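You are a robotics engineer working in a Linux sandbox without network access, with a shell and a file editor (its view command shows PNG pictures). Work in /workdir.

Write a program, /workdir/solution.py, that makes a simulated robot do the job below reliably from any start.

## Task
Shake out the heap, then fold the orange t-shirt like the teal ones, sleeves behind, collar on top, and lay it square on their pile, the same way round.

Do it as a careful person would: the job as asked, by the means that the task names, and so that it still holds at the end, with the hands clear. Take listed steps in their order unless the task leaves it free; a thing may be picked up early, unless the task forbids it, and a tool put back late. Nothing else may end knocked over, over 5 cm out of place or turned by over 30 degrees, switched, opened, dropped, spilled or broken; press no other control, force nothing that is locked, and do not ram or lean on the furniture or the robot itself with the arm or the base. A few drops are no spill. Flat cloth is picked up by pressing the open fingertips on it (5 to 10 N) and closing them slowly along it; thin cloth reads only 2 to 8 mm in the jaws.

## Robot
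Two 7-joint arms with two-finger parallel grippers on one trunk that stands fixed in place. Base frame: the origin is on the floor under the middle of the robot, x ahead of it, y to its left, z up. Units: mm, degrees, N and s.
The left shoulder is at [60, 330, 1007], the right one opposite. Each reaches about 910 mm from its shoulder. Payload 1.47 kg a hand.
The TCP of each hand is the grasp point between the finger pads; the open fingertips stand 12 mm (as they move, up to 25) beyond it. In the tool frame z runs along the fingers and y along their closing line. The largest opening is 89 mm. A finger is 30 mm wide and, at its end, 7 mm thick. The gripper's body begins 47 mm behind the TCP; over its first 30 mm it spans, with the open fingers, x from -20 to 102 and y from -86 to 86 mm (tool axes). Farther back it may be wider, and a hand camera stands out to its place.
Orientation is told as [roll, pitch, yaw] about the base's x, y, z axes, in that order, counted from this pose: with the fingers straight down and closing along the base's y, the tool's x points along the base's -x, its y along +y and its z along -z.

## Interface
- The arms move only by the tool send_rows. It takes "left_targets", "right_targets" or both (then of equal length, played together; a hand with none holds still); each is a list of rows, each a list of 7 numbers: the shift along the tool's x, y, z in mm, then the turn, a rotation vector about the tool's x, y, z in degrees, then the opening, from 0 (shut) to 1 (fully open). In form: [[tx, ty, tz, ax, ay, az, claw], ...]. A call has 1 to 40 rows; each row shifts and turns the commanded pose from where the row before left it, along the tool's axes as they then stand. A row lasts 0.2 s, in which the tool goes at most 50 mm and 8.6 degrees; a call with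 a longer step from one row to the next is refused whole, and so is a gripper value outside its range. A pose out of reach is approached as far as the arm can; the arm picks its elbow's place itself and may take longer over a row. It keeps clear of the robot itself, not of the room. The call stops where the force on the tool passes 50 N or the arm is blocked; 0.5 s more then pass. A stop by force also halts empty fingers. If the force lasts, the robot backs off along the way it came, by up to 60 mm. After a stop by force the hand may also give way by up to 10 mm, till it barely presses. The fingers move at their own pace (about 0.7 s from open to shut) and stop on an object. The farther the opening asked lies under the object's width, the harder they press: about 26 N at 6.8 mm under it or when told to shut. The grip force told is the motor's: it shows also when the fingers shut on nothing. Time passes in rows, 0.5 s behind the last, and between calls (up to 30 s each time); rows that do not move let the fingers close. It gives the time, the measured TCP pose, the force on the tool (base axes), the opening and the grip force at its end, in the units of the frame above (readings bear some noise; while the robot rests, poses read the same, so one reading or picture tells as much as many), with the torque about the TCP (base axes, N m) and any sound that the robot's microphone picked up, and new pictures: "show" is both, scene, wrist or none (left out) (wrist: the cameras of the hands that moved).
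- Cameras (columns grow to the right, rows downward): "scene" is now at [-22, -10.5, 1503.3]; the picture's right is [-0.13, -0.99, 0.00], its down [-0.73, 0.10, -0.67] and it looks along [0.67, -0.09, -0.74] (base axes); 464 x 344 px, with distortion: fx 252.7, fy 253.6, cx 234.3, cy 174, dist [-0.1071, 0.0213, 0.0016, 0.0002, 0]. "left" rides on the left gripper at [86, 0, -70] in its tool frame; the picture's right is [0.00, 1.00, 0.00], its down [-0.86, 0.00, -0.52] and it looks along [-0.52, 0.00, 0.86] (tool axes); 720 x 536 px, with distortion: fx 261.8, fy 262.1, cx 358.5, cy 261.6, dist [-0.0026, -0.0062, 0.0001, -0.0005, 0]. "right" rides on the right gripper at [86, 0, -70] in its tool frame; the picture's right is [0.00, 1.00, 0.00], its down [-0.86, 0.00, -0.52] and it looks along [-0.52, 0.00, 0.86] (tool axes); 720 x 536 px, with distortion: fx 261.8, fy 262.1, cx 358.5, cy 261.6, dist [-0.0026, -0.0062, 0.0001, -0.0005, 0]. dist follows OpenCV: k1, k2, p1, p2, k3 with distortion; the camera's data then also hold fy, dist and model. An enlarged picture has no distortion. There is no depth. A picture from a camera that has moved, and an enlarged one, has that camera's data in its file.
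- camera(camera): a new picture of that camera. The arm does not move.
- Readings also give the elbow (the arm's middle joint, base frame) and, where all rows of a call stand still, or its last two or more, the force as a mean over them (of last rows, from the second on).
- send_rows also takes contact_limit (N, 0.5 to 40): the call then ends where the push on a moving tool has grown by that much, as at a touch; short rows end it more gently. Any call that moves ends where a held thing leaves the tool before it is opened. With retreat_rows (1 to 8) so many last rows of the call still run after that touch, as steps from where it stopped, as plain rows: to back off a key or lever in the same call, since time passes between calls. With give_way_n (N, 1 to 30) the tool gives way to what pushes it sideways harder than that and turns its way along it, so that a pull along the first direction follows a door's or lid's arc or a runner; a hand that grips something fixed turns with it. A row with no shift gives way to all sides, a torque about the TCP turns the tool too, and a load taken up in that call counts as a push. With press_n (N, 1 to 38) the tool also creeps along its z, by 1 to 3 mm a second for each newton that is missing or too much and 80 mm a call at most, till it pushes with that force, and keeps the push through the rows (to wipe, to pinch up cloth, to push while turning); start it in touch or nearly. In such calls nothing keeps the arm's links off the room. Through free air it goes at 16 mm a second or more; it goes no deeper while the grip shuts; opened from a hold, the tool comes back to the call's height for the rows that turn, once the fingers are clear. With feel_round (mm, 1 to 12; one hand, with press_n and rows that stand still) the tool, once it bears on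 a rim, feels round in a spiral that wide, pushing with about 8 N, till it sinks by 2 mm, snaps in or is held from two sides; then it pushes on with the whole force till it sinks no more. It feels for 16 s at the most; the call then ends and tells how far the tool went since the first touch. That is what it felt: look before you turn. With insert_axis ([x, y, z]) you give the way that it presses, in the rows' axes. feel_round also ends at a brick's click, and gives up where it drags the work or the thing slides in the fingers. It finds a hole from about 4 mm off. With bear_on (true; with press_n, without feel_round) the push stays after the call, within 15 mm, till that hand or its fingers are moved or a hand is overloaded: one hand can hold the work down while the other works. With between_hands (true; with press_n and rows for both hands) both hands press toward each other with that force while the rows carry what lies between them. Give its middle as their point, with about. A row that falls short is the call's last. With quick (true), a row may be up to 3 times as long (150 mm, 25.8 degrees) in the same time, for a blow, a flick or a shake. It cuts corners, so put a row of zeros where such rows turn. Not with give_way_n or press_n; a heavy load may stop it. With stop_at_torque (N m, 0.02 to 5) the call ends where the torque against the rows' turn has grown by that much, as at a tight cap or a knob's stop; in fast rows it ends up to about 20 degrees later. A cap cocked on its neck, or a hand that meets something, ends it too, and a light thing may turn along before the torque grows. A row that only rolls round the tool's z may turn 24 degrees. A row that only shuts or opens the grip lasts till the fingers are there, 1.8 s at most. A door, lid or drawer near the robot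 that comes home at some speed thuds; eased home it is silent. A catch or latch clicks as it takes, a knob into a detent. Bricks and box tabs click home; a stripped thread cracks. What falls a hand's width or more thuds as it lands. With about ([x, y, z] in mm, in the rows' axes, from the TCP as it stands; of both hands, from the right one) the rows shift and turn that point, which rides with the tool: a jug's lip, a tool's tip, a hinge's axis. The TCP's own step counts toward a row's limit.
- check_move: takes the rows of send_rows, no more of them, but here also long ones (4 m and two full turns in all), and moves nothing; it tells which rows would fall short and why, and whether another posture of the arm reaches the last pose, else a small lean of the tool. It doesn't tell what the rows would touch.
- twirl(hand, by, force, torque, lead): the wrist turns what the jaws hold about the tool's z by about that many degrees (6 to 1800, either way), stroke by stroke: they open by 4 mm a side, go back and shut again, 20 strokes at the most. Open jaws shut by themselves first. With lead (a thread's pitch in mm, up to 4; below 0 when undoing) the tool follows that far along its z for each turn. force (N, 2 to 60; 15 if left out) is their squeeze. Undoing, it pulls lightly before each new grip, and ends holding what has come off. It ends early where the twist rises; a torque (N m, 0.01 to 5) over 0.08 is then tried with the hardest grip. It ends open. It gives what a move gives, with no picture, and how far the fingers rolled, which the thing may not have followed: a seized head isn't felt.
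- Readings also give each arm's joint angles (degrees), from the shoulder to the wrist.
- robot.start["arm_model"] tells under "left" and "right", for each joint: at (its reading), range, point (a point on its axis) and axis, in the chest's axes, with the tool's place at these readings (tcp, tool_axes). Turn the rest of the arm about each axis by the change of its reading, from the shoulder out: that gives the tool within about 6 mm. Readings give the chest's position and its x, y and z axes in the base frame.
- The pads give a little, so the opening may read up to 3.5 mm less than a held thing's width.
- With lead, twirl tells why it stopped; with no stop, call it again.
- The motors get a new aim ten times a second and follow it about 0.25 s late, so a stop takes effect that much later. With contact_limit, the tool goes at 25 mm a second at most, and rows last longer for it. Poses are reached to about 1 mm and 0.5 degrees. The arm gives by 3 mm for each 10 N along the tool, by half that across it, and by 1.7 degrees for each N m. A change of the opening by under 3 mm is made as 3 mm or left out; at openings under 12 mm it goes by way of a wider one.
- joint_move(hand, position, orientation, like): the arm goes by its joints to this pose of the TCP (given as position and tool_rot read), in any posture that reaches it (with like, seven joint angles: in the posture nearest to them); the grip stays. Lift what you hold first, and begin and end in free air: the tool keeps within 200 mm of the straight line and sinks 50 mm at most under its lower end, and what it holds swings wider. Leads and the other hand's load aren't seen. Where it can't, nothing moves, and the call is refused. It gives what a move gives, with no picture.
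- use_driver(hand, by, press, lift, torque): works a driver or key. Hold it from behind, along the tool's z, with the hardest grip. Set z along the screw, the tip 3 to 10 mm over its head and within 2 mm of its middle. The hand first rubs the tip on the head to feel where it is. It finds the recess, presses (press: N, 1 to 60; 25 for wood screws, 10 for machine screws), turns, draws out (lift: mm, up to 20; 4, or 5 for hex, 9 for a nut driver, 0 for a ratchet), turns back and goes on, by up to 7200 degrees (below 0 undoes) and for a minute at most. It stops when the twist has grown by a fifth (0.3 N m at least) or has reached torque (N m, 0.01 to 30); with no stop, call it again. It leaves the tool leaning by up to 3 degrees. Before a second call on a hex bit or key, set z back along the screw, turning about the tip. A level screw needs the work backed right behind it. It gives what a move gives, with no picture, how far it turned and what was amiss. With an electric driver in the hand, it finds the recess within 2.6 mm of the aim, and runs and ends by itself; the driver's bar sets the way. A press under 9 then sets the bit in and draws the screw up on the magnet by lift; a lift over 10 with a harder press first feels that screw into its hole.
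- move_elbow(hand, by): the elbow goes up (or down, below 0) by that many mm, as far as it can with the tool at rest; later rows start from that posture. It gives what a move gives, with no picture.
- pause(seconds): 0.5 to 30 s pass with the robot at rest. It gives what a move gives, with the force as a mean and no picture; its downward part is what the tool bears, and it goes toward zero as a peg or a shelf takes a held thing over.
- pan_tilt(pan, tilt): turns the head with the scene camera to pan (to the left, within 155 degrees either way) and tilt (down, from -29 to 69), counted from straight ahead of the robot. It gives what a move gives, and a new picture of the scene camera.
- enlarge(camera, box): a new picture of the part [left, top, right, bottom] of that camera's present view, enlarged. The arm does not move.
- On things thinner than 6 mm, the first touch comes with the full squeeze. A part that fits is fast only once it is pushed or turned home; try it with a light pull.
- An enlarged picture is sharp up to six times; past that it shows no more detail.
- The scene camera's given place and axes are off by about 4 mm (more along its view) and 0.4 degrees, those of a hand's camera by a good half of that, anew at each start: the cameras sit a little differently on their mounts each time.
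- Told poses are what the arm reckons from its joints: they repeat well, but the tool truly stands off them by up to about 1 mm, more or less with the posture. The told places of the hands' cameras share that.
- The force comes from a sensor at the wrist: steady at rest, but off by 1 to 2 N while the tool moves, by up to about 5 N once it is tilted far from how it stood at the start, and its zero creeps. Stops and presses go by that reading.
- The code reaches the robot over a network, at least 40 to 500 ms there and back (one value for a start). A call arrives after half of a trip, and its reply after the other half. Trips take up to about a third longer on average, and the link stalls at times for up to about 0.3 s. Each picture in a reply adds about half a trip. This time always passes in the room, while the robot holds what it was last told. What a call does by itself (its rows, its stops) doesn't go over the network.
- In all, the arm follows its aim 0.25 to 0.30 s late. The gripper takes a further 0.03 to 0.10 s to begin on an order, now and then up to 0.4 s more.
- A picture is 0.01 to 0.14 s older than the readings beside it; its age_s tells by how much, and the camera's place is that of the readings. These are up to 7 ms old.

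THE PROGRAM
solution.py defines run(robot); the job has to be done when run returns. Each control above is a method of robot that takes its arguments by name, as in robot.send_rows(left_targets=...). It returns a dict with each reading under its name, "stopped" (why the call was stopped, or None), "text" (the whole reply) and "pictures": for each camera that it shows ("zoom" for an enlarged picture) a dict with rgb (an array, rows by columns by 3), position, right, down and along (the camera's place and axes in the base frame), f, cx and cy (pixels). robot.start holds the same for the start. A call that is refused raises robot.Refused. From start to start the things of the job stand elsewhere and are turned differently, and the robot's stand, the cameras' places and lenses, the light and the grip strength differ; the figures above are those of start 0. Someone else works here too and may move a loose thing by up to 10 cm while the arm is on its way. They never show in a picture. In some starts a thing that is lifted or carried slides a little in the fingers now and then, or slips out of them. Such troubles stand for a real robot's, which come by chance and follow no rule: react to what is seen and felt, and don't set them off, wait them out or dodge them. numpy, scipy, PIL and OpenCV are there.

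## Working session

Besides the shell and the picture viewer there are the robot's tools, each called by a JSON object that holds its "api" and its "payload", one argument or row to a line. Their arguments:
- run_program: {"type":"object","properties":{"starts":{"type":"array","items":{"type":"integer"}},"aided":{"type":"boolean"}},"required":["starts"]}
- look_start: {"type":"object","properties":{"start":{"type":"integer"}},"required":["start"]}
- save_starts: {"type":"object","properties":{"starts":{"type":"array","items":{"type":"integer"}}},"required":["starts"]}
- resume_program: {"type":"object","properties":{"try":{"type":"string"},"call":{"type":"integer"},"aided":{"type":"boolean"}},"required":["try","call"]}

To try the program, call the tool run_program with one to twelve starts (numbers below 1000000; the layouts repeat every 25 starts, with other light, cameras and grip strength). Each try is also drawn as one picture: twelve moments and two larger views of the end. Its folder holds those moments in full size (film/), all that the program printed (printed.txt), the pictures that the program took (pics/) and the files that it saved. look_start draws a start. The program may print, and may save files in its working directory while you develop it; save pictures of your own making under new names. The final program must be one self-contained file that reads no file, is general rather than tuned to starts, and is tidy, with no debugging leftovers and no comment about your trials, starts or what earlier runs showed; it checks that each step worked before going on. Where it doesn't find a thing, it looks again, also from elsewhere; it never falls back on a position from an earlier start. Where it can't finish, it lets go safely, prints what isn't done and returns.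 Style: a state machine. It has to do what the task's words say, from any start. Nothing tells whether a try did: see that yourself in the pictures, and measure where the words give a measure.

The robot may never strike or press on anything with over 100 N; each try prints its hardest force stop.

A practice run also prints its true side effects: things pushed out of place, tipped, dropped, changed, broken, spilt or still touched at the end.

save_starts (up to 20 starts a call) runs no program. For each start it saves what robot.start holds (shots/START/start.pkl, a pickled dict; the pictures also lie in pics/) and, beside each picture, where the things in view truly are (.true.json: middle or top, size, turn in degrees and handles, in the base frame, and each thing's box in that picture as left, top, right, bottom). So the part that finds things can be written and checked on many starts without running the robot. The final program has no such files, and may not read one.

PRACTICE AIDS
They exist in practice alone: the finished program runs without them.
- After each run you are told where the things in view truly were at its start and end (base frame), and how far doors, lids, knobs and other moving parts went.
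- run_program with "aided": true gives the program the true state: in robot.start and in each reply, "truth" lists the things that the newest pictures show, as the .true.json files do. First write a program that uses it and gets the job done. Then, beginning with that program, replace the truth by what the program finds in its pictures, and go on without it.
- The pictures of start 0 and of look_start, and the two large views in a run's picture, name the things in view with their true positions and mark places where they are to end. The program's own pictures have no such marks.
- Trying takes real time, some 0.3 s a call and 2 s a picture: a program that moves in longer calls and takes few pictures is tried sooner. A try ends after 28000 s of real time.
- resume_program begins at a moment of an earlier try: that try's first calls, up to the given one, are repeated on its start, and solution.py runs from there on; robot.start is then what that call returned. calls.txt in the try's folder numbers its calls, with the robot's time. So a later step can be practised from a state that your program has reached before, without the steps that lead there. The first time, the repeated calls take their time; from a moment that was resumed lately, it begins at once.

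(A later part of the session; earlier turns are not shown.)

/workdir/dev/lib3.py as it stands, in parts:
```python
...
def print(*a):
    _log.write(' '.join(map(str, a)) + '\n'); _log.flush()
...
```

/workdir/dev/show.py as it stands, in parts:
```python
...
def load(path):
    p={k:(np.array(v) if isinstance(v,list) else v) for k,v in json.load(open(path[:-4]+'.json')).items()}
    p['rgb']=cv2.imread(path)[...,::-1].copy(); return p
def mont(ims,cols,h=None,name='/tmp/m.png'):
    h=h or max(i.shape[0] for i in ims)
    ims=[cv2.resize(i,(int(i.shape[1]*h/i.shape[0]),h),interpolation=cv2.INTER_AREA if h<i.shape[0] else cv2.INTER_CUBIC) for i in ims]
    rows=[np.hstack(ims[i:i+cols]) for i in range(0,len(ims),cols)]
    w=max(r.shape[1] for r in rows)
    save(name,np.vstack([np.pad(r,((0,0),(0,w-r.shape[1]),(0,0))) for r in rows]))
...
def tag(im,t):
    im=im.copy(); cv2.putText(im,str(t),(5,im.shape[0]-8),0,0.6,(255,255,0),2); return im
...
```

View /tmp/m1.png

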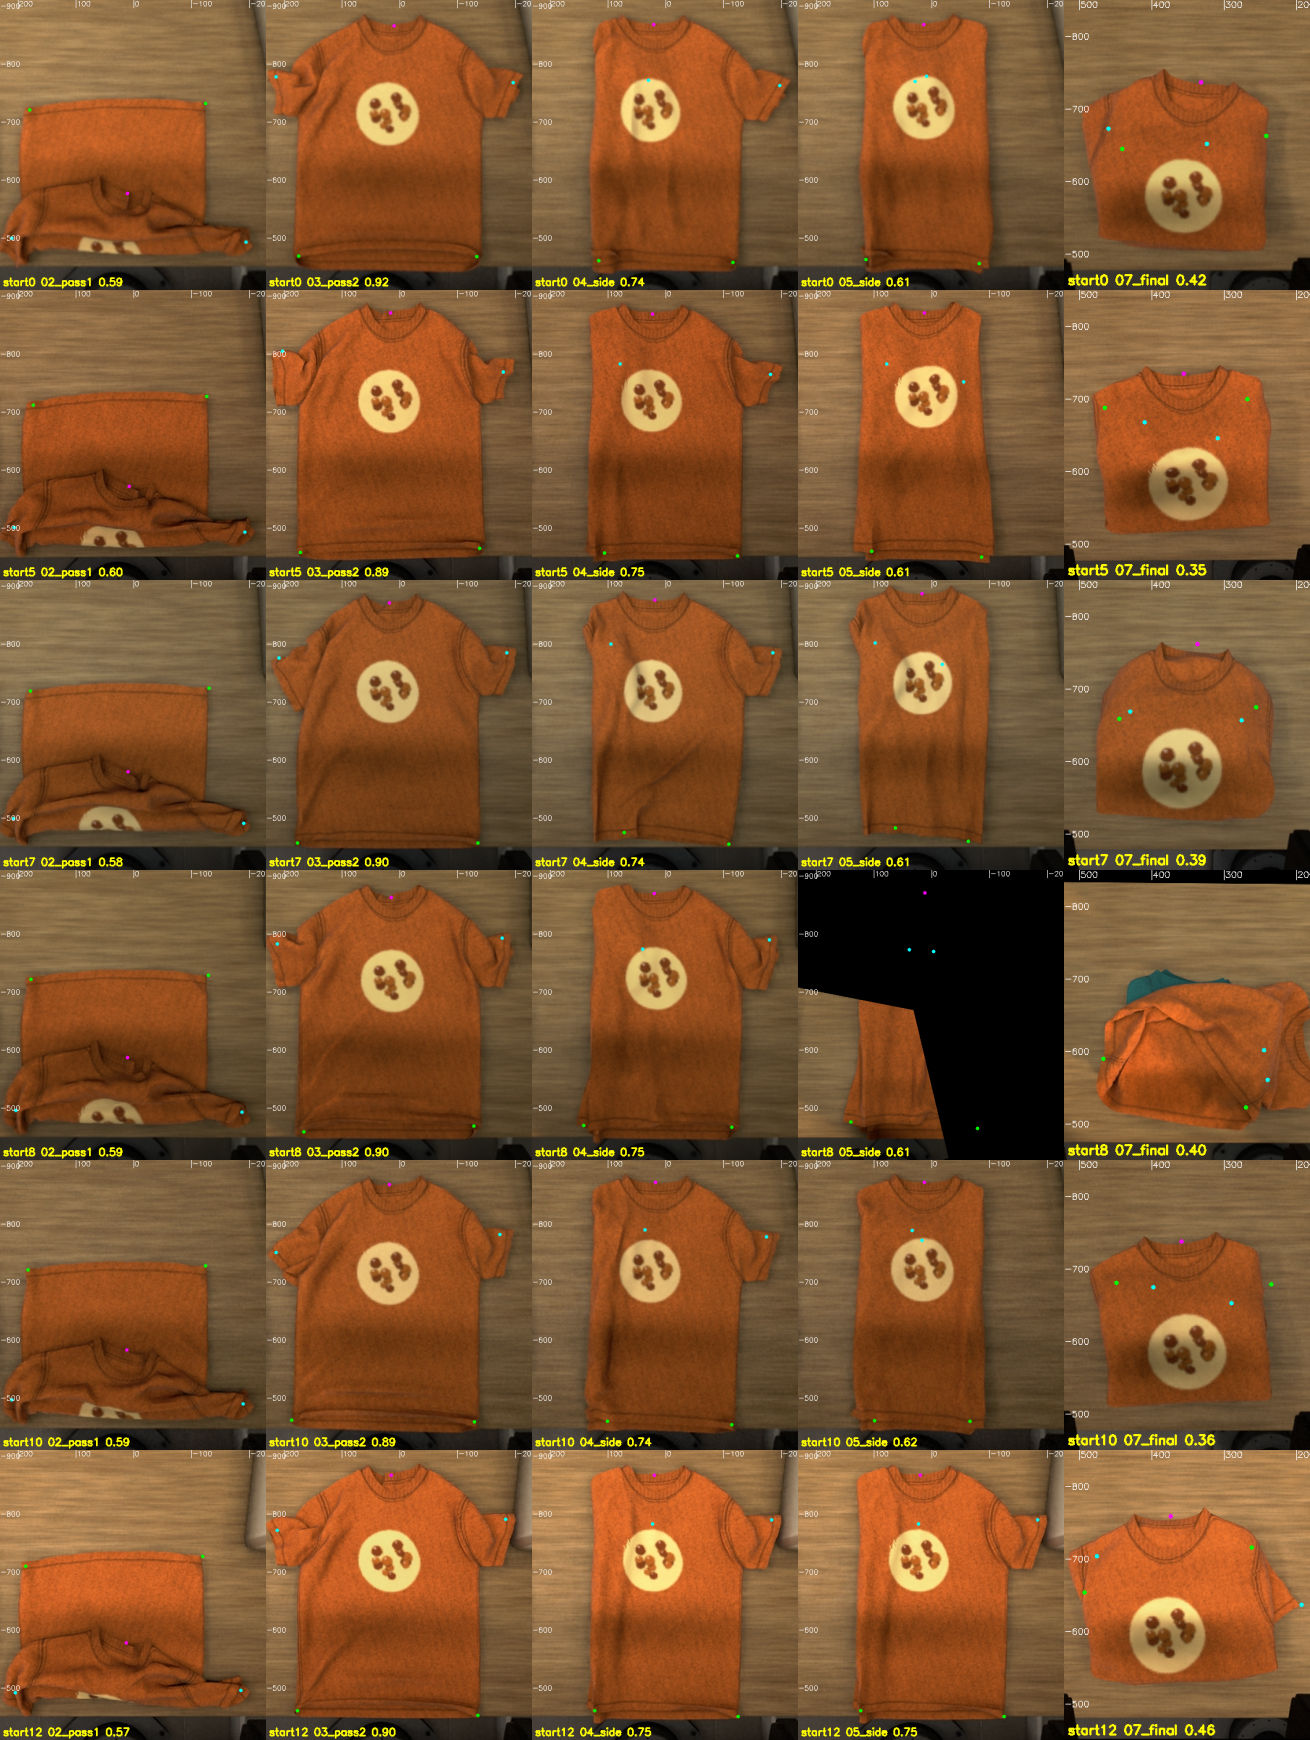

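View /tmp/m.png

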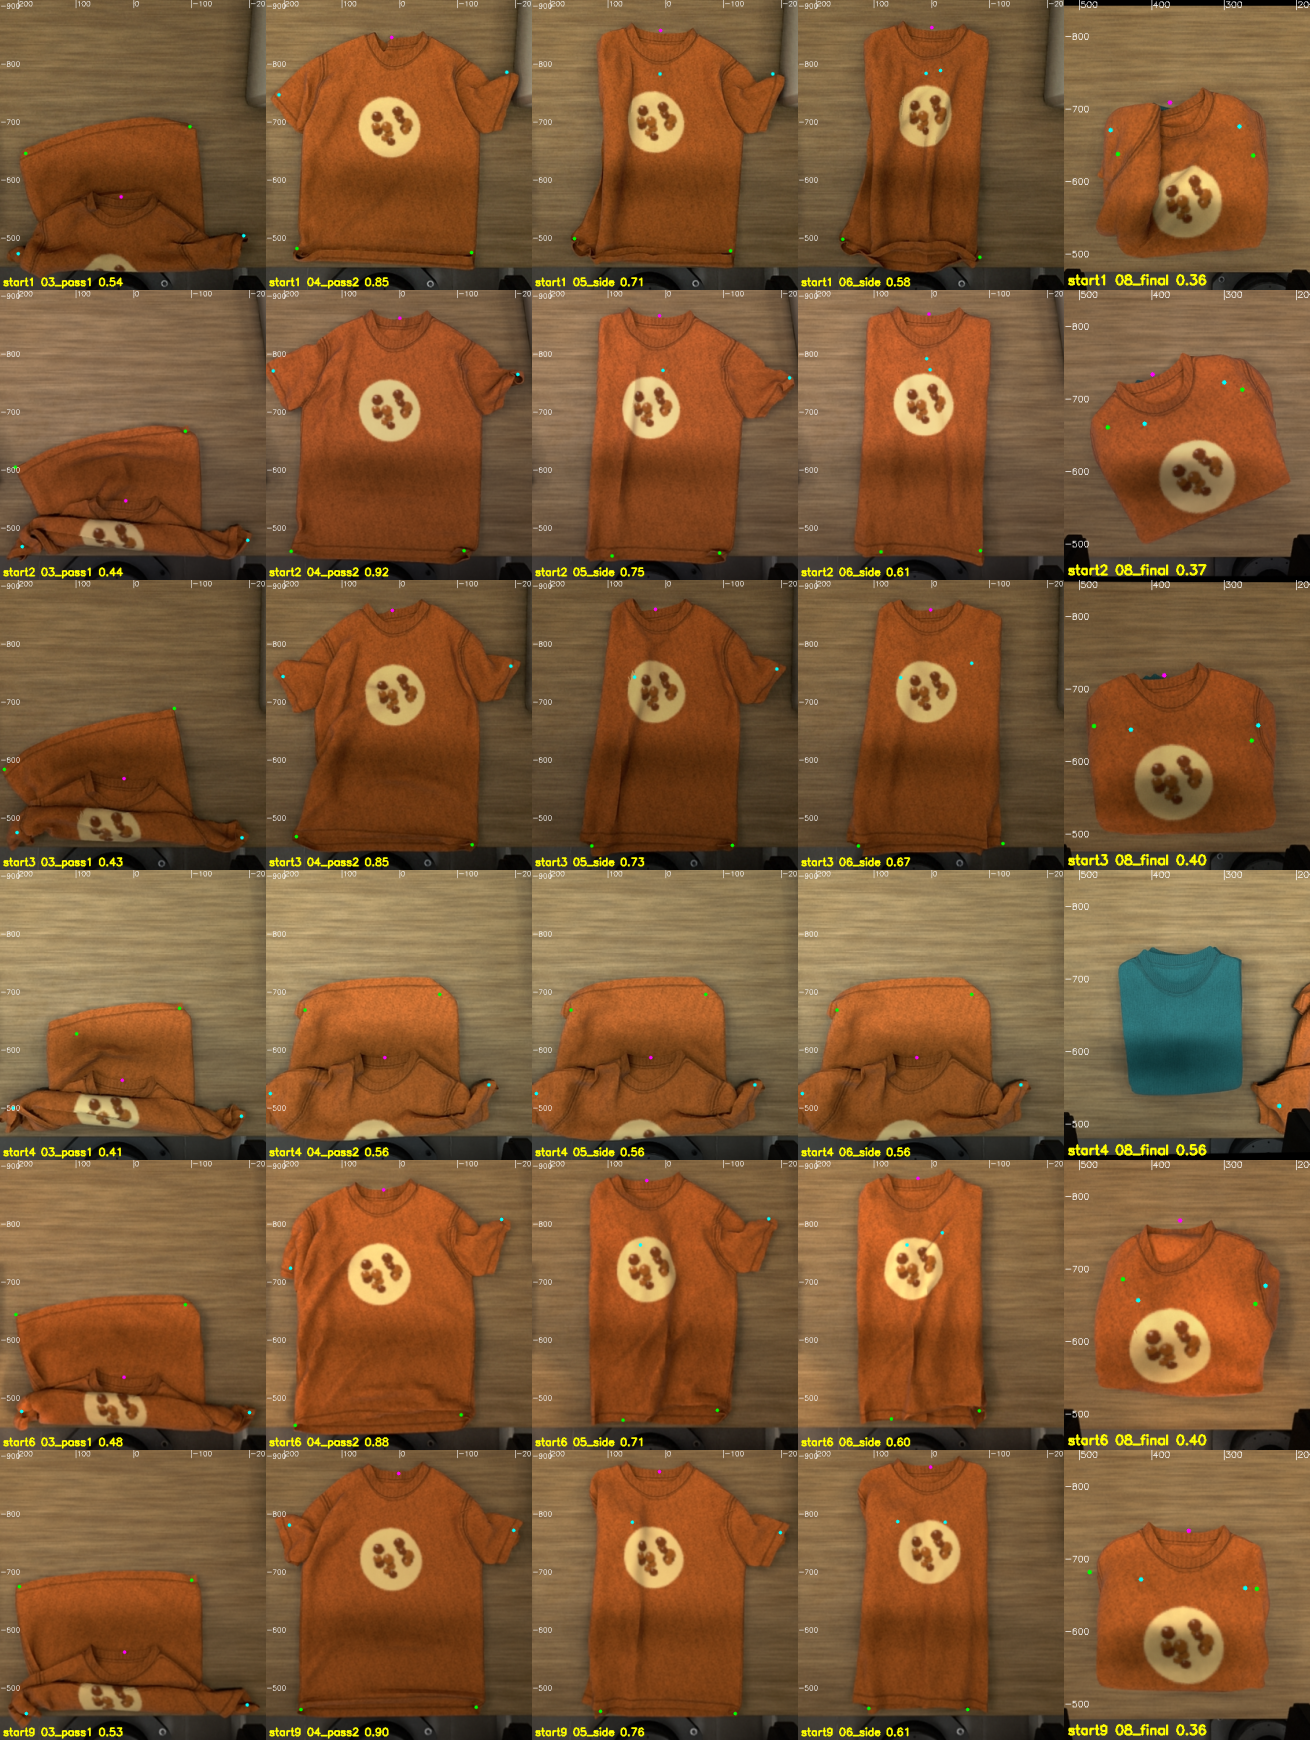

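```bash
cd /workdir; cat runs/009_start5/log.txt | cut -c1-210; for s in 8 12 4; do echo == $s; grep -n -B1 -A4 '!!' runs/009_start$s/log.txt | grep -v 'felt\|press_n' | cut -c1-260 | head -50; done
```

```text
5 {'xf': 880, 'hlean': 10, 'v0': 97, 'op': 0.4, 'ins': 17, 'nlean': 15, 'H': 100, 'k': 1.0, 'ten': 2, 'over': 5, 'elean': 15, 'sweep': 20, 'Lc': 232, 'mop': 0.5, 'mins': 16, 'mpress': 7, 'peel': 100, 'psi': 20,
[press] t=12.4 wall=86
     r [691.0, -137.9, 742.5] [0.0, 0.0, 0.0, 0.5] F [-1.1, 0.1, 5.0] op 44.7 q [13, 51, 5, 76, -4, 54, 19]
[pinched] t=19.9 wall=216
     r [692.1, -136.5, 744.0] [0.0, 0.0, 0.0, 0.0] F [-0.2, 1.6, 6.9] op 6.0 q [13, 51, 5, 75, -4, 54, 19]
     T [[562, -45, 741], [637, -42, 741], [693, -137, 745], [586, 36, 741]] [727.0, -64.0, 744.0] 0.21 848.0
[press] t=25.7 wall=286
     l [586.6, 34.7, 742.0] [0.0, 0.0, 0.0, 0.5] F [-0.9, -0.1, 5.4] op 44.7 q [33, 40, -4, 95, 4, 45, 27]
[pinched] t=32.9 wall=499
     l [588.1, 33.8, 743.8] [0.0, 0.0, 0.0, 0.0] F [0.2, -1.7, 6.1] op 7.5 q [32, 40, -4, 94, 4, 46, 26]
     T [[561, -44, 741], [639, -55, 741], [659, -167, 766], [593, 35, 741]] [726.0, -69.0, 744.0] 0.22 840.0
  !! ["stopped in row 8 (right hand): the force on the tool changed by as much as was asked; the commanded pose now lies on the row's line, as far along as the tool got"]
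[taut] t=38.5 wall=686
     l [638.1, 199.4, 1073.7] [3.9, -0.6, 0.0, 0.0] F [-0.2, -2.9, -0.3] op 7.3 q [18, 21, -8, 69, 3, 86, 11]
     r [639.5, -197.2, 1079.3] [3.9, 0.6, 0.0, 0.0] F [0.0, 2.5, 0.0] op 3.1 q [9, 22, 5, 66, -2, 88, 14]
     T [[612, 174, 810], [623, -122, 810], [641, -197, 1081], [644, 200, 1071]] [649.0, 27.0, 989.0] 0.18 1095.0
[shaken] t=41.9 wall=782
     l [640.3, 192.8, 1057.1] [12.9, -1.8, 0.0, 0.0] F [0.2, -1.5, -1.3] op 7.3 q [20, 12, -7, 87, 0, 68, 13]
     r [639.5, -192.0, 1056.3] [12.9, 1.8, 0.0, 0.0] F [0.5, 0.8, -1.4] op 3.1 q [10, 12, 5, 88, -3, 68, 15]
     T [[612, 180, 790], [628, -121, 782], [641, -192, 1058], [647, 193, 1055]] [654.0, 31.0, 963.0] 0.17 1081.0
[laid] t=46.9 wall=943
     l [489.8, 191.9, 748.9] [0.0, 0.0, 0.0, 0.0] F [0.5, -1.1, 1.3] op 7.3 q [21, 16, -3, 133, 2, 31, 16]
     r [490.9, -192.7, 749.3] [0.0, 0.0, 0.0, 0.0] F [0.8, 1.7, 1.4] op 3.1 q [12, 16, 6, 133, -3, 31, 20]
     T [[712, 173, 743], [729, -126, 742], [493, -193, 751], [496, 193, 746]] [571.0, 8.0, 746.0] 0.57 788.0
[pass1] t=53.7 wall=1038
     T [[712, 173, 743], [727, -127, 742], [493, -193, 747], [501, 206, 745]] [572.0, 7.0, 748.0] 0.6 786.0
hem 0.9129211 [733.68819527  29.93112537] [-0.99995614  0.00936547] 322.0
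[press] t=60.2 wall=1081
     l [707.6, 173.3, 741.8] [0.0, 0.0, -90.0, 0.4] F [-0.9, 0.5, 4.7] op 31.7 q [8, 53, 8, 72, -8, 55, -73]
     r [720.0, -112.8, 742.1] [0.0, 0.0, 90.0, 0.4] F [-1.1, -0.5, 4.7] op 29.9 q [11, 61, 13, 58, -13, 63, -66]
[pinched] t=61.7 wall=1109
     l [695.0, 172.9, 741.4] [0.0, 0.0, -90.0, 0.0] F [1.6, -0.2, 4.8] op 2.9 q [8, 50, 8, 78, -7, 53, -72]
     r [706.6, -112.2, 741.8] [0.0, 0.0, 90.0, 0.0] F [1.6, 0.4, 5.2] op 3.1 q [10, 57, 14, 66, -13, 58, -66]
     T [[696, 179, 743], [707, -127, 741], [493, -193, 747], [501, 206, 745]] [574.0, 7.0, 748.0] 0.58 786.0
  !! ["stopped in row 11 (right hand): the force on the tool changed by as much as was asked; the commanded pose now lies on the row's line, as far along as the tool got"]
[taut] t=67.8 wall=1238
     l [617.1, 161.0, 1193.8] [18.6, -4.1, -90.0, 0.0] F [0.0, -2.8, -0.3] op 2.9 q [8, 10, 11, 70, -4, 82, -71]
     r [617.2, -161.3, 1194.2] [18.6, 4.1, 90.0, 0.0] F [0.1, 1.9, -0.4] op 3.1 q [4, 10, 16, 70, -5, 82, -71]
     T [[617, 168, 1195], [619, -175, 1192], [640, -173, 867], [633, 160, 850]] [611.0, -1.0, 794.0] 0.12 1209.0
[shaken] t=71.8 wall=1300
     l [620.2, 155.2, 1180.1] [29.5, -5.4, -90.0, 0.0] F [0.0, -1.2, -0.4] op 2.9 q [8, -2, 11, 92, -4, 60, -70]
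     r [620.1, -155.5, 1180.9] [29.5, 5.4, 90.0, 0.0] F [0.4, 0.1, -0.7] op 3.1 q [3, -2, 16, 92, -4, 60, -70]
     T [[620, 161, 1181], [622, -170, 1179], [637, -172, 848], [635, 159, 833]] [613.0, -2.0, 776.0] 0.12 1194.0
[laid] t=78.0 wall=1420
     l [475.8, 175.1, 749.9] [10.0, 0.0, -90.0, 0.0] F [0.3, -0.9, 0.4] op 2.9 q [10, 12, 9, 143, -18, 17, -53]
     r [474.6, -135.1, 749.6] [10.0, 0.0, 90.0, 0.0] F [0.2, 0.6, -0.1] op 3.1 q [12, 14, 13, 139, -24, 19, -44]
     T [[476, 181, 751], [475, -149, 748], [769, -180, 748], [805, 203, 745]] [870.0, 15.0, 744.0] 0.86 772.0
[pass2] t=83.5 wall=1485
     T [[458, 171, 750], [465, -139, 759], [769, -180, 748], [805, 202, 744]] [871.0, 15.0, 744.0] 0.89 772.0
hem 0.91508347 [446.46725323  13.72885464] [0.99984026 0.01787336] 321.0
tuck 1 0.0 408.0
[press] t=91.9 wall=1571
     l [854.2, 118.1, 747.4] [28.0, 0.5, 1.0, 0.4] F [-1.2, -0.3, 4.4] op 35.9 q [15, 72, 4, 47, -19, 36, 30]
     r [477.9, 113.9, 744.6] [15.0, 0.3, 1.0, 0.4] F [-0.9, -0.3, 6.6] op 35.6 q [33, 37, 18, 104, -39, 36, 77]
[pinched] t=98.9 wall=1758
     l [856.9, 116.8, 747.8] [28.0, 0.5, 1.0, 0.0] F [-1.4, -0.5, 8.1] op 3.6 q [15, 73, 4, 45, -19, 37, 29]
     r [478.9, 114.2, 745.6] [15.0, 0.3, 1.0, 0.0] F [0.6, 0.6, 7.2] op 3.6 q [33, 37, 18, 104, -39, 35, 78]
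     T [[453, 153, 749], [451, -124, 756], [765, -182, 747], [806, 211, 745]] [873.0, 15.0, 742.0] 0.88 769.0
[ttaut] t=102.3 wall=1822
     l [869.0, 107.9, 770.1] [34.9, -0.6, 1.0, 0.0] F [-1.8, 0.0, -0.4] op 3.6 q [16, 69, 1, 51, -22, 27, 34]
     r [467.7, 106.5, 767.3] [15.0, 0.3, 1.0, 0.0] F [2.0, -0.6, -0.4] op 3.6 q [32, 33, 19, 107, -38, 37, 77]
     T [[453, 143, 750], [452, -125, 756], [765, -181, 748], [794, 217, 746]] [872.0, 16.0, 742.0] 0.84 778.0
pull 22.01069939861378
[ttop] t=104.4 wall=1858
     l [869.9, 16.7, 848.6] [45.6, -3.5, 1.0, 0.0] F [-1.9, 0.0, -0.2] op 3.6 q [26, 66, -7, 51, -24, 22, 46]
     r [469.7, 13.4, 845.6] [15.0, 0.3, 1.0, 0.0] F [1.8, -0.5, -0.5] op 3.6 q [20, 13, 24, 122, -26, 37, 61]
     T [[455, 36, 816], [452, -125, 756], [765, -182, 747], [795, 68, 742]] [874.0, 14.0, 749.0] 0.52 856.0
[tdown] t=107.3 wall=1925
     l [863.5, 113.7, 759.5] [28.3, -14.5, 1.0, 0.0] F [0.2, -0.4, 0.1] op 3.6 q [5, 71, 18, 50, -12, 29, 17]
     r [472.9, 111.0, 757.5] [15.3, -14.7, 1.0, 0.0] F [0.0, 0.3, -0.4] op 3.6 q [41, 43, 17, 89, -39, 59, 76]
     T [[455, 104, 742], [452, -125, 756], [765, -182, 748], [783, 78, 741]] [869.0, 22.0, 742.0] 0.73 769.0
[side] t=115.6 wall=1992
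     T [[457, 105, 742], [452, -125, 756], [765, -182, 747], [783, 78, 741]] [869.0, 22.0, 742.0] 0.75 768.0
edge [120. 119. 119. 119. 118. 119. 117. 117. 117. 116. 116. 117. 116. 115.
 115. 115. 115. 114. 113. 112. 111. 111. 110. 109. 108. 107. 107. 107.
 107. 106. 107. 108. 108.]
tuck -1 -2.0 412.0
[press] t=122.6 wall=2052
     r [859.7, -76.2, 749.8] [34.0, 0.6, 1.0, 0.4] F [-0.3, -1.6, 2.9] op 35.9 q [22, 73, -5, 48, -13, 28, 30]
     l [477.3, -84.9, 745.1] [15.0, 0.3, 1.0, 0.4] F [-0.5, 0.6, 4.4] op 35.1 q [24, 36, 26, 108, -46, 37, 82]
[pinched] t=130.9 wall=2257
     r [865.1, -73.9, 749.8] [34.0, 0.6, 1.0, 0.0] F [-1.1, 0.1, 7.9] op 3.1 q [21, 76, -5, 42, -12, 30, 30]
     l [478.9, -85.7, 745.3] [15.0, 0.3, 1.0, 0.0] F [-0.7, 1.6, 7.8] op 3.6 q [24, 36, 26, 108, -46, 36, 82]
     T [[459, 102, 742], [465, -105, 756], [762, -183, 748], [783, 77, 741]] [873.0, 11.0, 742.0] 0.73 767.0
[ttaut] t=135.2 wall=2377
     l [467.6, -77.7, 767.8] [15.0, 0.3, 1.0, 0.0] F [1.1, 0.1, 0.0] op 3.6 q [23, 31, 27, 112, -44, 37, 81]
     r [877.2, -65.6, 772.1] [42.8, 2.3, 1.0, 0.0] F [-0.6, -1.6, -0.4] op 3.1 q [24, 72, -10, 50, -15, 18, 36]
     T [[460, 103, 742], [451, -103, 754], [755, -166, 748], [783, 77, 741]] [872.0, 12.0, 742.0] 0.67 780.0
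pull 22.05726126149682
[ttop] t=137.5 wall=2431
     l [466.3, 14.4, 844.7] [15.0, 0.3, 1.0, 0.0] F [1.3, 0.0, -0.1] op 3.6 q [8, 10, 33, 127, -27, 36, 63]
     r [873.9, 26.1, 849.6] [57.3, 6.5, 1.0, 0.0] F [-0.6, -2.0, -0.4] op 3.1 q [37, 72, -28, 51, -16, 7, 55]
     T [[460, 103, 742], [450, -10, 828], [761, -35, 748], [783, 77, 741]] [873.0, 16.0, 750.0] 0.38 856.0
[tdown] t=140.5 wall=2487
     l [472.6, -82.4, 757.8] [14.7, 15.3, 1.0, 0.0] F [-0.2, 0.1, 0.2] op 3.6 q [32, 41, 25, 95, -45, 59, 81]
     r [871.5, -70.0, 762.7] [34.7, 15.8, 1.0, 0.0] F [0.5, -1.4, 0.2] op 3.1 q [11, 73, 12, 50, -9, 20, 17]
     T [[460, 103, 742], [450, -88, 742], [753, -56, 747], [783, 77, 741]] [871.0, 12.0, 742.0] 0.6 769.0
  !! ['left hand out of reach, approached as far as the arm can: row 8 (row 8: the arm would meet the other arm; short by 15.0 mm and 0.0 degrees)']
[side] t=148.7 wall=2532
     T [[460, 103, 742], [450, -87, 742], [752, -56, 747], [783, 77, 741]] [871.0, 12.0, 742.0] 0.61 769.0
strip [-123. -123. -123. -122. -121. -120. -119. -119. -118. -118. -117. -117.
 -115. -114. -113. -111. -110. -109. -108. -108. -108. -107. -107. -106.
 -107. -106. -106. -105. -105. -105. -105. -104. -103. -103. -103.] [120. 120. 118. 117. 116. 115. 114. 113. 112. 111. 111. 110. 110. 109.
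 108. 108. 108. 107. 106. 105. 105. 104. 103. 103. 101. 100. 100. 100.
 100. 100.  99. 100. 101. 101. 102.]
len -1.0 443.0 211.0
[press] t=156.2 wall=2579
     l [657.3, 107.2, 742.1] [0.0, 0.0, 91.0, 0.5] F [-1.9, 0.7, 6.3] op 45.2 q [13, 47, 10, 83, -9, 51, 117]
     r [659.2, -75.2, 742.9] [0.0, 0.0, -89.0, 0.5] F [-1.1, -1.3, 6.3] op 43.7 q [13, 50, 14, 78, -13, 53, 119]
[pinched] t=163.5 wall=2744
     l [658.1, 107.3, 743.7] [0.0, 0.0, 91.0, 0.0] F [-0.5, 0.0, 6.7] op 7.3 q [13, 46, 10, 84, -9, 50, 117]
     r [660.3, -74.4, 744.0] [0.0, 0.0, -89.0, 0.0] F [0.5, 0.0, 7.1] op 8.1 q [13, 50, 14, 78, -13, 53, 119]
     T [[481, 107, 742], [467, -83, 742], [741, -57, 747], [770, 78, 741]] [858.0, 13.0, 742.0] 0.58 768.0
[mtaut] t=166.7 wall=2807
     l [667.8, 117.4, 779.0] [0.0, 0.0, 91.0, 0.0] F [-0.1, -1.3, 0.2] op 6.0 q [12, 44, 10, 80, -8, 56, 115]
     r [670.7, -83.4, 779.1] [0.0, 0.0, -89.0, 0.0] F [0.0, 1.4, 0.0] op 6.8 q [12, 48, 14, 74, -12, 59, 117]
     T [[498, 110, 742], [485, -78, 742], [741, -57, 747], [770, 78, 741]] [858.0, 13.0, 742.0] 0.57 797.0
pull 14.466082741681674
[mhang] t=170.4 wall=2867
     l [728.6, 115.0, 1047.7] [14.7, -2.8, 91.0, 0.0] F [0.1, -0.3, -0.3] op 6.0 q [14, 37, 8, 52, -8, 76, 112]
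     r [730.4, -80.6, 1048.4] [16.6, 3.6, -89.0, 0.0] F [0.2, -0.1, -0.2] op 6.8 q [15, 38, 12, 51, -11, 74, 114]
     T [[729, 120, 867], [722, -99, 855], [708, -33, 921], [711, 65, 896]] [755.0, 19.0, 847.0] 0.14 1065.0
pile [635. 356.] [0.99939083 0.0348995 ]
pose 20 0.0 0.0 True [658.0, 258.0, 1046.0, 39.0, 22.0, -81.0, 0.0] 625
pose 104 0.0 8.0 True [729.0, 261.0, 1023.0, 53.0, 30.0, -80.0, 0.0] 628
[over] t=175.7 wall=2951
     l [748.0, 458.6, 1024.0] [30.0, 1.0, 85.1, 0.0] F [-0.1, -1.3, -0.7] op 6.0 q [-15, 20, 4, 89, 5, 41, 70]
     r [729.0, 261.3, 1023.0] [52.9, 29.6, -79.9, 0.0] F [1.1, -1.3, -0.1] op 4.4 q [43, 56, -2, 49, -35, 18, 150]
     T [[755, 468, 843], [737, 265, 826], [719, 311, 897], [738, 405, 871]] [777.0, 353.0, 827.0] 0.14 1039.0
pose 104 0.0 8.0 True [729.0, 261.0, 1001.0, 51.0, 28.0, -81.0, 0.0] 630
pose 73.25 0.0 0.0 True [712.0, 260.0, 972.0, 47.0, 23.0, -79.0, 0.0] 628
pose 32.25 0.0 0.0 True [671.0, 258.0, 933.0, 41.0, 14.0, -84.0, 0.0] 629
pose -19.0 0.0 0.0 True [619.0, 257.0, 885.0, 35.0, 5.0, -87.0, 0.0] 629
pose -70.25 0.0 0.0 True [568.0, 255.0, 837.0, 34.0, 1.0, -88.0, 0.0] 608
[touch] t=178.5 wall=2988
     l [663.6, 456.1, 933.4] [31.7, 1.1, 92.0, 0.0] F [-0.1, -0.8, -0.3] op 6.0 q [-17, 10, 4, 120, 14, 20, 68]
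     r [670.2, 258.1, 933.4] [40.7, 13.7, -83.7, 0.0] F [0.5, -1.2, 0.0] op 4.4 q [47, 57, 2, 50, -34, 39, 152]
     T [[693, 459, 771], [725, 268, 783], [674, 307, 811], [668, 409, 785]] [757.0, 357.0, 759.0] 0.2 948.0
pose -101 0.0 0.0 True [538.0, 254.0, 799.0, 35.0, 1.0, -88.0, 0.0] 589
[laid] t=182.3 wall=3051
     l [531.2, 451.9, 800.1] [35.0, 1.2, 92.0, 0.0] F [0.0, -0.6, 0.1] op 6.0 q [-30, 10, 22, 136, 117, 1, -34]
     r [537.4, 253.9, 799.7] [35.0, 1.2, -88.0, 0.0] F [0.8, -0.6, 0.4] op 4.4 q [59, 53, -2, 70, -40, 44, 173]
     T [[688, 464, 768], [700, 267, 784], [645, 307, 801], [668, 409, 784]] [735.0, 355.0, 783.0] 0.34 816.0
[free] t=190.8 wall=3179
     l [485.9, 450.4, 909.7] [35.0, 1.2, 92.0, 0.4] F [0.1, 0.3, -0.2] op 30.7 q [-40, -22, 26, 155, 58, 18, 28]
     r [492.4, 252.4, 910.4] [35.0, 1.2, -88.0, 0.4] F [0.6, -1.3, -0.2] op 31.7 q [67, 40, -8, 76, -32, 51, 168]
     T [[688, 464, 766], [700, 267, 783], [646, 308, 800], [668, 409, 785]] [735.0, 355.0, 783.0] 0.35 816.0
[final] t=198.3 wall=3196
     T [[688, 464, 766], [700, 267, 783], [646, 308, 800], [668, 409, 785]] [735.0, 355.0, 783.0] 0.35 816.0
== 8
11-     T [[562, -44, 741], [638, -53, 741], [660, -167, 762], [590, 34, 748]] [727.0, -69.0, 744.0] 0.22 842.0
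12:  !! ["stopped in row 7 (right hand): the force on the tool changed by as much as was asked; the commanded pose now lies on the row's line, as far along as the tool got"]
13-[taut] t=37.1 wall=655
14-     l [638.1, 196.9, 1074.4] [3.9, -0.6, 0.0, 0.0] F [-0.1, -2.1, -0.1] op 6.8 q [12, 21, 1, 68, 0, 86, 13]
15-     r [640.5, -194.1, 1078.9] [3.9, 0.6, 0.0, 0.0] F [0.0, 2.3, -0.1] op 3.2 q [10, 23, 4, 66, -2, 88, 14]
16-     T [[616, 174, 809], [627, -126, 813], [643, -193, 1077], [640, 198, 1078]] [654.0, 28.0, 987.0] 0.18 1096.0
--
34-     T [[705, 171, 743], [707, -128, 741], [493, -188, 747], [499, 206, 754]] [588.0, 9.0, 749.0] 0.57 787.0
35:  !! ["stopped in row 11 (left hand): the force on the tool changed by as much as was asked; the commanded pose now lies on the row's line, as far along as the tool got"]
36-[taut] t=66.7 wall=1196
37-     l [617.5, 160.3, 1194.9] [18.6, -4.1, -90.0, 0.0] F [-0.4, -1.9, 0.0] op 2.8 q [1, 10, 20, 70, -6, 82, -70]
38-     r [617.5, -160.7, 1194.4] [18.6, 4.1, 90.0, 0.0] F [0.1, 2.4, 0.1] op 3.2 q [4, 10, 16, 70, -5, 82, -71]
39-     T [[618, 159, 1196], [619, -176, 1193], [635, -175, 857], [637, 163, 874]] [589.0, -5.0, 798.0] 0.13 1209.0
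--
97-     T [[476, 139, 742], [464, -80, 742], [770, -4, 741], [773, 38, 747]] [871.0, 10.0, 742.0] 0.61 769.0
98:  !! ['the right forearm leant on something, up to 10 N']
99:  !! ['the right forearm leant on something, up to 22 N', 'stopped in row 2 (right hand): the arm was blocked; the commanded pose is now the measured one']
100-[side] t=142.1 wall=2421
101-     T [[476, 139, 742], [465, -80, 741], [770, -4, 741], [773, 38, 747]] [871.0, 11.0, 742.0] 0.61 769.0
102-strip [-108. -105. -102.  -99.  -96.  -93.  -89.  -86.  -83.  -80.  -78.  -75.
103-  -72.  -70.  -67.  -64.  -62.  -60.  -59.   16.   65.   nan   nan   nan
--
107-len 0.0 231.0 -1.0
108:  !! ['the right forearm leant on something, up to 8 N']
109-[press] t=149.6 wall=2465
110-     l [442.8, 97.9, 741.3] [0.0, 0.0, 89.3, 0.4] F [0.6, 1.3, 6.8] op 36.0 q [-1, 20, 31, 133, -20, 32, 135]
111-     r [445.5, -74.8, 742.3] [0.0, 0.0, -90.7, 0.4] F [-0.1, -0.6, 4.2] op 36.0 q [9, 20, 24, 130, -16, 32, 135]
112-[pinched] t=156.5 wall=2564
== 12
11-     T [[561, -44, 741], [639, -56, 741], [660, -167, 768], [590, 34, 748]] [726.0, -68.0, 744.0] 0.22 839.0
12:  !! ["stopped in row 8 (left hand): the force on the tool changed by as much as was asked; the commanded pose now lies on the row's line, as far along as the tool got"]
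13-[taut] t=33.0 wall=523
14-     l [637.5, 198.2, 1074.5] [3.9, -0.6, 0.0, 0.0] F [-0.1, -2.2, -0.8] op 7.2 q [11, 21, 2, 68, -1, 86, 13]
15-     r [638.8, -197.7, 1079.8] [3.9, 0.6, 0.0, 0.0] F [0.0, 2.8, -0.1] op 3.2 q [16, 22, -5, 66, 2, 88, 12]
16-     T [[613, 174, 811], [616, -123, 812], [640, -198, 1083], [640, 199, 1079]] [647.0, 25.0, 990.0] 0.18 1099.0
--
34-     T [[696, 190, 749], [706, -120, 742], [496, -186, 748], [493, 205, 751]] [579.0, 12.0, 747.0] 0.55 783.0
35:  !! ["stopped in row 11 (right hand): the force on the tool changed by as much as was asked; the commanded pose now lies on the row's line, as far along as the tool got"]
36-[taut] t=64.9 wall=1147
37-     l [617.1, 159.7, 1194.2] [18.6, -4.1, -90.0, 0.0] F [0.1, -2.3, -0.6] op 2.9 q [1, 10, 20, 70, -6, 82, -70]
38-     r [619.3, -160.6, 1193.6] [18.6, 4.1, 90.0, 0.0] F [-0.2, 2.7, -0.4] op 2.9 q [11, 10, 8, 70, -3, 81, -71]
39-     T [[615, 172, 1201], [620, -176, 1192], [645, -169, 860], [631, 169, 866]] [626.0, -4.0, 794.0] 0.13 1209.0
--
77-tuck -1 -2.0 410.0
78:  !! ['left hand out of reach, approached as far as the arm can: row 12 (row 12: the arm would meet the other arm; short by 4.0 mm and 0.0 degrees)']
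79-[press] t=121.7 wall=1941
80-     r [866.9, -81.1, 794.5] [33.0, -0.0, -0.1, 0.3] F [-0.1, -0.2, -0.5] op 29.6 q [23, 72, -9, 42, -6, 36, 26]
81-     l [462.2, -75.3, 784.9] [0.0, 0.0, -0.1, 0.3] F [0.0, 0.1, 0.1] op 29.3 q [7, 40, 46, 101, -35, 54, 67]
82-[pinched] t=123.9 wall=1949
== 4
11-     T [[714, -54, 742], [641, -61, 741], [589, 35, 747], [653, -168, 760]] [550.0, -36.0, 745.0] 0.22 833.0
12:  !! ["stopped in row 8 (left hand): the force on the tool changed by as much as was asked; the commanded pose now lies on the row's line, as far along as the tool got"]
13-[taut] t=32.3 wall=505
14-     l [638.6, 200.5, 1074.2] [3.9, -0.6, 0.0, 0.0] F [-0.5, -2.6, 0.4] op 3.2 q [18, 22, -7, 68, 3, 86, 11]
15-     r [639.4, -199.8, 1079.2] [3.9, 0.6, 0.0, 0.0] F [-0.2, 2.5, -0.1] op 6.8 q [15, 22, -3, 67, 1, 87, 12]
16-     T [[667, -182, 814], [656, 113, 808], [640, 201, 1079], [634, -201, 1075]] [631.0, -26.0, 992.0] 0.18 1097.0
--
35-     T [[444, 106, 741], [741, 126, 742], [833, -39, 751], [478, -41, 761]] [627.0, 56.0, 760.0] 0.42 783.0
36:  !! ["stopped in row 4 (right hand): the force on the tool changed by as much as was asked; the commanded pose now lies on the row's line, as far along as the tool got"]
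37-[taut] t=66.8 wall=1373
38-     l [639.5, 174.0, 1076.5] [3.9, -0.6, 0.0, 0.0] F [-0.7, -4.0, 0.2] op 9.6 q [24, 24, -13, 65, 5, 87, 12]
39-     r [636.4, -176.5, 1074.0] [3.9, 0.6, 0.0, 0.0] F [0.1, 4.1, -0.2] op 7.6 q [18, 22, -4, 67, 1, 87, 14]
40-     T [[605, 76, 871], [592, -95, 837], [655, -178, 1071], [621, 175, 1088]] [622.0, 14.0, 983.0] 0.16 1099.0
--
58-     T [[628, 97, 742], [671, -80, 742], [488, -187, 749], [495, 207, 753]] [543.0, 17.0, 748.0] 0.41 788.0
59:  !! ["stopped in row 3 (left hand): the force on the tool changed by as much as was asked; the commanded pose now lies on the row's line, as far along as the tool got"]
60-[taut] t=93.6 wall=2141
61-     l [616.3, 116.9, 1197.5] [18.6, -4.1, -90.0, 0.0] F [0.0, -4.5, -0.3] op 4.0 q [22, 14, 1, 64, -2, 84, -69]
62-     r [615.0, -119.2, 1197.2] [18.6, 4.1, 90.0, 0.0] F [-0.9, 3.8, -0.1] op 4.8 q [16, 13, 7, 65, -4, 84, -68]
63-     T [[590, 138, 955], [604, -101, 939], [625, -186, 1135], [604, 197, 1140]] [628.0, 2.0, 1096.0] 0.14 1221.0
--
75-tuck 1 -2.0 260.0
76:  !! ['left hand out of reach, approached as far as the arm can: row 11 (row 11: the arm would meet the other arm; short by 8.0 mm and 4.0 degrees)', 'right hand out of reach, approached as far as the arm can: row 11 (row 11: the arm would meet the other ar
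77-[press] t=115.6 wall=2570
78-     l [591.2, -27.2, 1014.6] [11.2, 0.0, 66.4, 0.7] F [0.0, -0.1, 0.4] op 29.6 q [48, 26, -16, 74, 0, 72, 104]
79-     r [606.2, -125.3, 876.1] [8.4, 3.3, 66.4, 0.3] F [-0.6, 0.0, -0.2] op 29.6 q [22, 18, -2, 108, 1, 45, -50]
80-[pinched] t=117.9 wall=2580
--
96-     T [[669, 163, 742], [696, -70, 742], [540, -155, 750], [525, 223, 749]] [587.0, 25.0, 746.0] 0.56 778.0
97:  !! ['left hand out of reach, approached as far as the arm can: row 1 (row 1: the arm would meet the other arm; short by 10.0 mm and 2.0 degrees)', 'right hand out of reach, approached as far as the arm can: row 1 (row 1: the arm would meet the other arm; 
98-[side] t=131.1 wall=2620
99-     T [[669, 163, 742], [696, -70, 742], [540, -155, 750], [525, 223, 749]] [587.0, 25.0, 746.0] 0.56 778.0
100-edge [137. 138. 140. 140. 141. 141. 143. 143. 144. 144. 145. 145. 147. 212.
101- 210. 201. 197. 198. 200. 196. 172. 148.  98. -46. -59.  nan  nan  nan
--
103-tuck -1 14.0 279.0
104:  !! ['left hand out of reach, approached as far as the arm can: row 14 (row 14: the arm would meet the other arm; short by 8.0 mm and 4.0 degrees)', 'right hand out of reach, approached as far as the arm can: row 14 (row 14: the arm would meet the other a
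105-[press] t=140.4 wall=2637
106-     r [547.0, -25.6, 863.3] [5.0, 2.8, 92.4, 0.3] F [-0.6, -0.4, 0.1] op 30.0 q [24, 20, 8, 107, -2, 47, -60]
107-     l [656.7, -6.4, 977.3] [12.9, -2.5, 92.4, 0.7] F [-0.4, 0.0, 0.2] op 29.2 q [-9, 58, 80, 67, -65, 85, 150]
108-[pinched] t=142.2 wall=2642
--
124-     T [[669, 163, 742], [696, -70, 742], [540, -155, 750], [525, 223, 749]] [587.0, 25.0, 746.0] 0.56 778.0
125:  !! ['left hand out of reach, approached as far as the arm can: row 1 (row 1: the arm would meet the other arm; short by 18.0 mm and 2.0 degrees)']
126-[side] t=156.8 wall=2681
127-     T [[669, 163, 742], [696, -70, 742], [540, -155, 750], [525, 223, 749]] [587.0, 25.0, 746.0] 0.56 778.0
128-strip [-123. -131. -140. -143. -138. -135. -137. -140. -141. -143. -145. -147.
129- -147. -149. -161. -174. -196. -203. -200. -193. -187. -187. -188. -167.
--
133-len -4.0 280.0 48.0
```

```bash
cd /workdir; ls runs/009_start5/pics/*.png | xargs -n1 basename | tr '\n' ' '; cat runs/009_start5/calls.txt | cut -c1-110 | head -80
```

```text
000_left.png 000_right.png 000_scene.png 008_scene.png 017_scene.png 018_zoom.png 024_left.png 025_zoom.png 034_scene.png 040_left.png 041_zoom.png 046_left.png 046_right.png 050_left.png 050_right.png 050_scene.png 051_left.png 051_right.png 056_left.png 057_zoom.png 062_left.png 062_right.png 066_left.png 066_right.png 066_scene.png 067_left.png 067_right.png 072_left.png 073_zoom.png 077_left.png 077_right.png 081_left.png 081_right.png 081_scene.png 082_zoom.png 083_left.png 083_right.png 083_scene.png 084_left.png 084_right.png 084_scene.png 085_left.png 085_right.png 085_scene.png 086_left.png 086_right.png 086_scene.png 089_left.png 090_zoom.png 1 4.1 s joint_move
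2 8.2 s joint_move
3 11.1 s send_rows
4 12.4 s send_rows
5 19.9 s send_rows
6 21.6 s send_rows
7 24.4 s send_rows
8 25.7 s send_rows
9 32.9 s send_rows
10 36.2 s send_rows
11 38.5 s send_rows
12 39.8 s send_rows
13 41.9 s send_rows
14 42.1 s enlarge
15 46.9 s send_rows
16 50.4 s send_rows
17 53.7 s send_rows
18 53.9 s camera
19 54.2 s enlarge
20 58.9 s send_rows
21 60.2 s send_rows
22 61.7 s send_rows
23 64.8 s send_rows
24 67.8 s send_rows
25 68.9 s send_rows
26 71.8 s send_rows
27 78.0 s send_rows
28 80.4 s send_rows
29 83.5 s send_rows
30 83.7 s camera
31 84.0 s enlarge
32 88.8 s send_rows
33 90.1 s send_rows
34 91.9 s send_rows
35 98.9 s send_rows
36 100.4 s send_rows
37 102.3 s send_rows
38 104.4 s send_rows
39 107.3 s send_rows
40 110.2 s send_rows
41 112.7 s send_rows
42 115.6 s send_rows
43 115.8 s camera
44 116.2 s enlarge
45 121.2 s send_rows
46 122.6 s send_rows
47 130.9 s send_rows
48 133.1 s send_rows
49 135.2 s send_rows
50 137.5 s send_rows
51 140.5 s send_rows
52 143.3 s send_rows
53 145.8 s send_rows
54 148.7 s send_rows
55 148.9 s camera
56 149.2 s enlarge
57 154.9 s send_rows
58 156.2 s send_rows
59 163.5 s send_rows
60 165.0 s send_rows
61 166.7 s send_rows
62 170.4 s send_rows
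63 170.9 s enlarge
64 175.7 s send_rows
65 178.5 s send_rows
66 182.3 s send_rows
67 190.8 s send_rows
68 195.0 s send_rows
69 198.3 s send_rows
70 198.5 s camera
71 198.8 s enlarge
```

```bash
cd /workdir; python3 -c "
import sys; sys.path.insert(0,'dev')
from show import *
import glob
ims=[]
for s in (5,10):
    fs=sorted(glob.glob(f'runs/009_start{s}/pics/*.png')); fs=[f for f in fs if 44<int(f.split('/')[-1][:3])<53]
    print([f.split('/')[-1] for f in fs])
    for f in fs[:8]:
        if 'zoom' in f: continue
        ims.append(tag(load(f)['rgb'],str(s)+f.split('/')[-1]))
mont(ims,4,370)
"
```

```text
['046_left.png', '046_right.png', '050_left.png', '050_right.png', '050_scene.png', '051_left.png', '051_right.png']
['047_left.png', '047_right.png', '047_scene.png', '048_left.png', '048_right.png']
```

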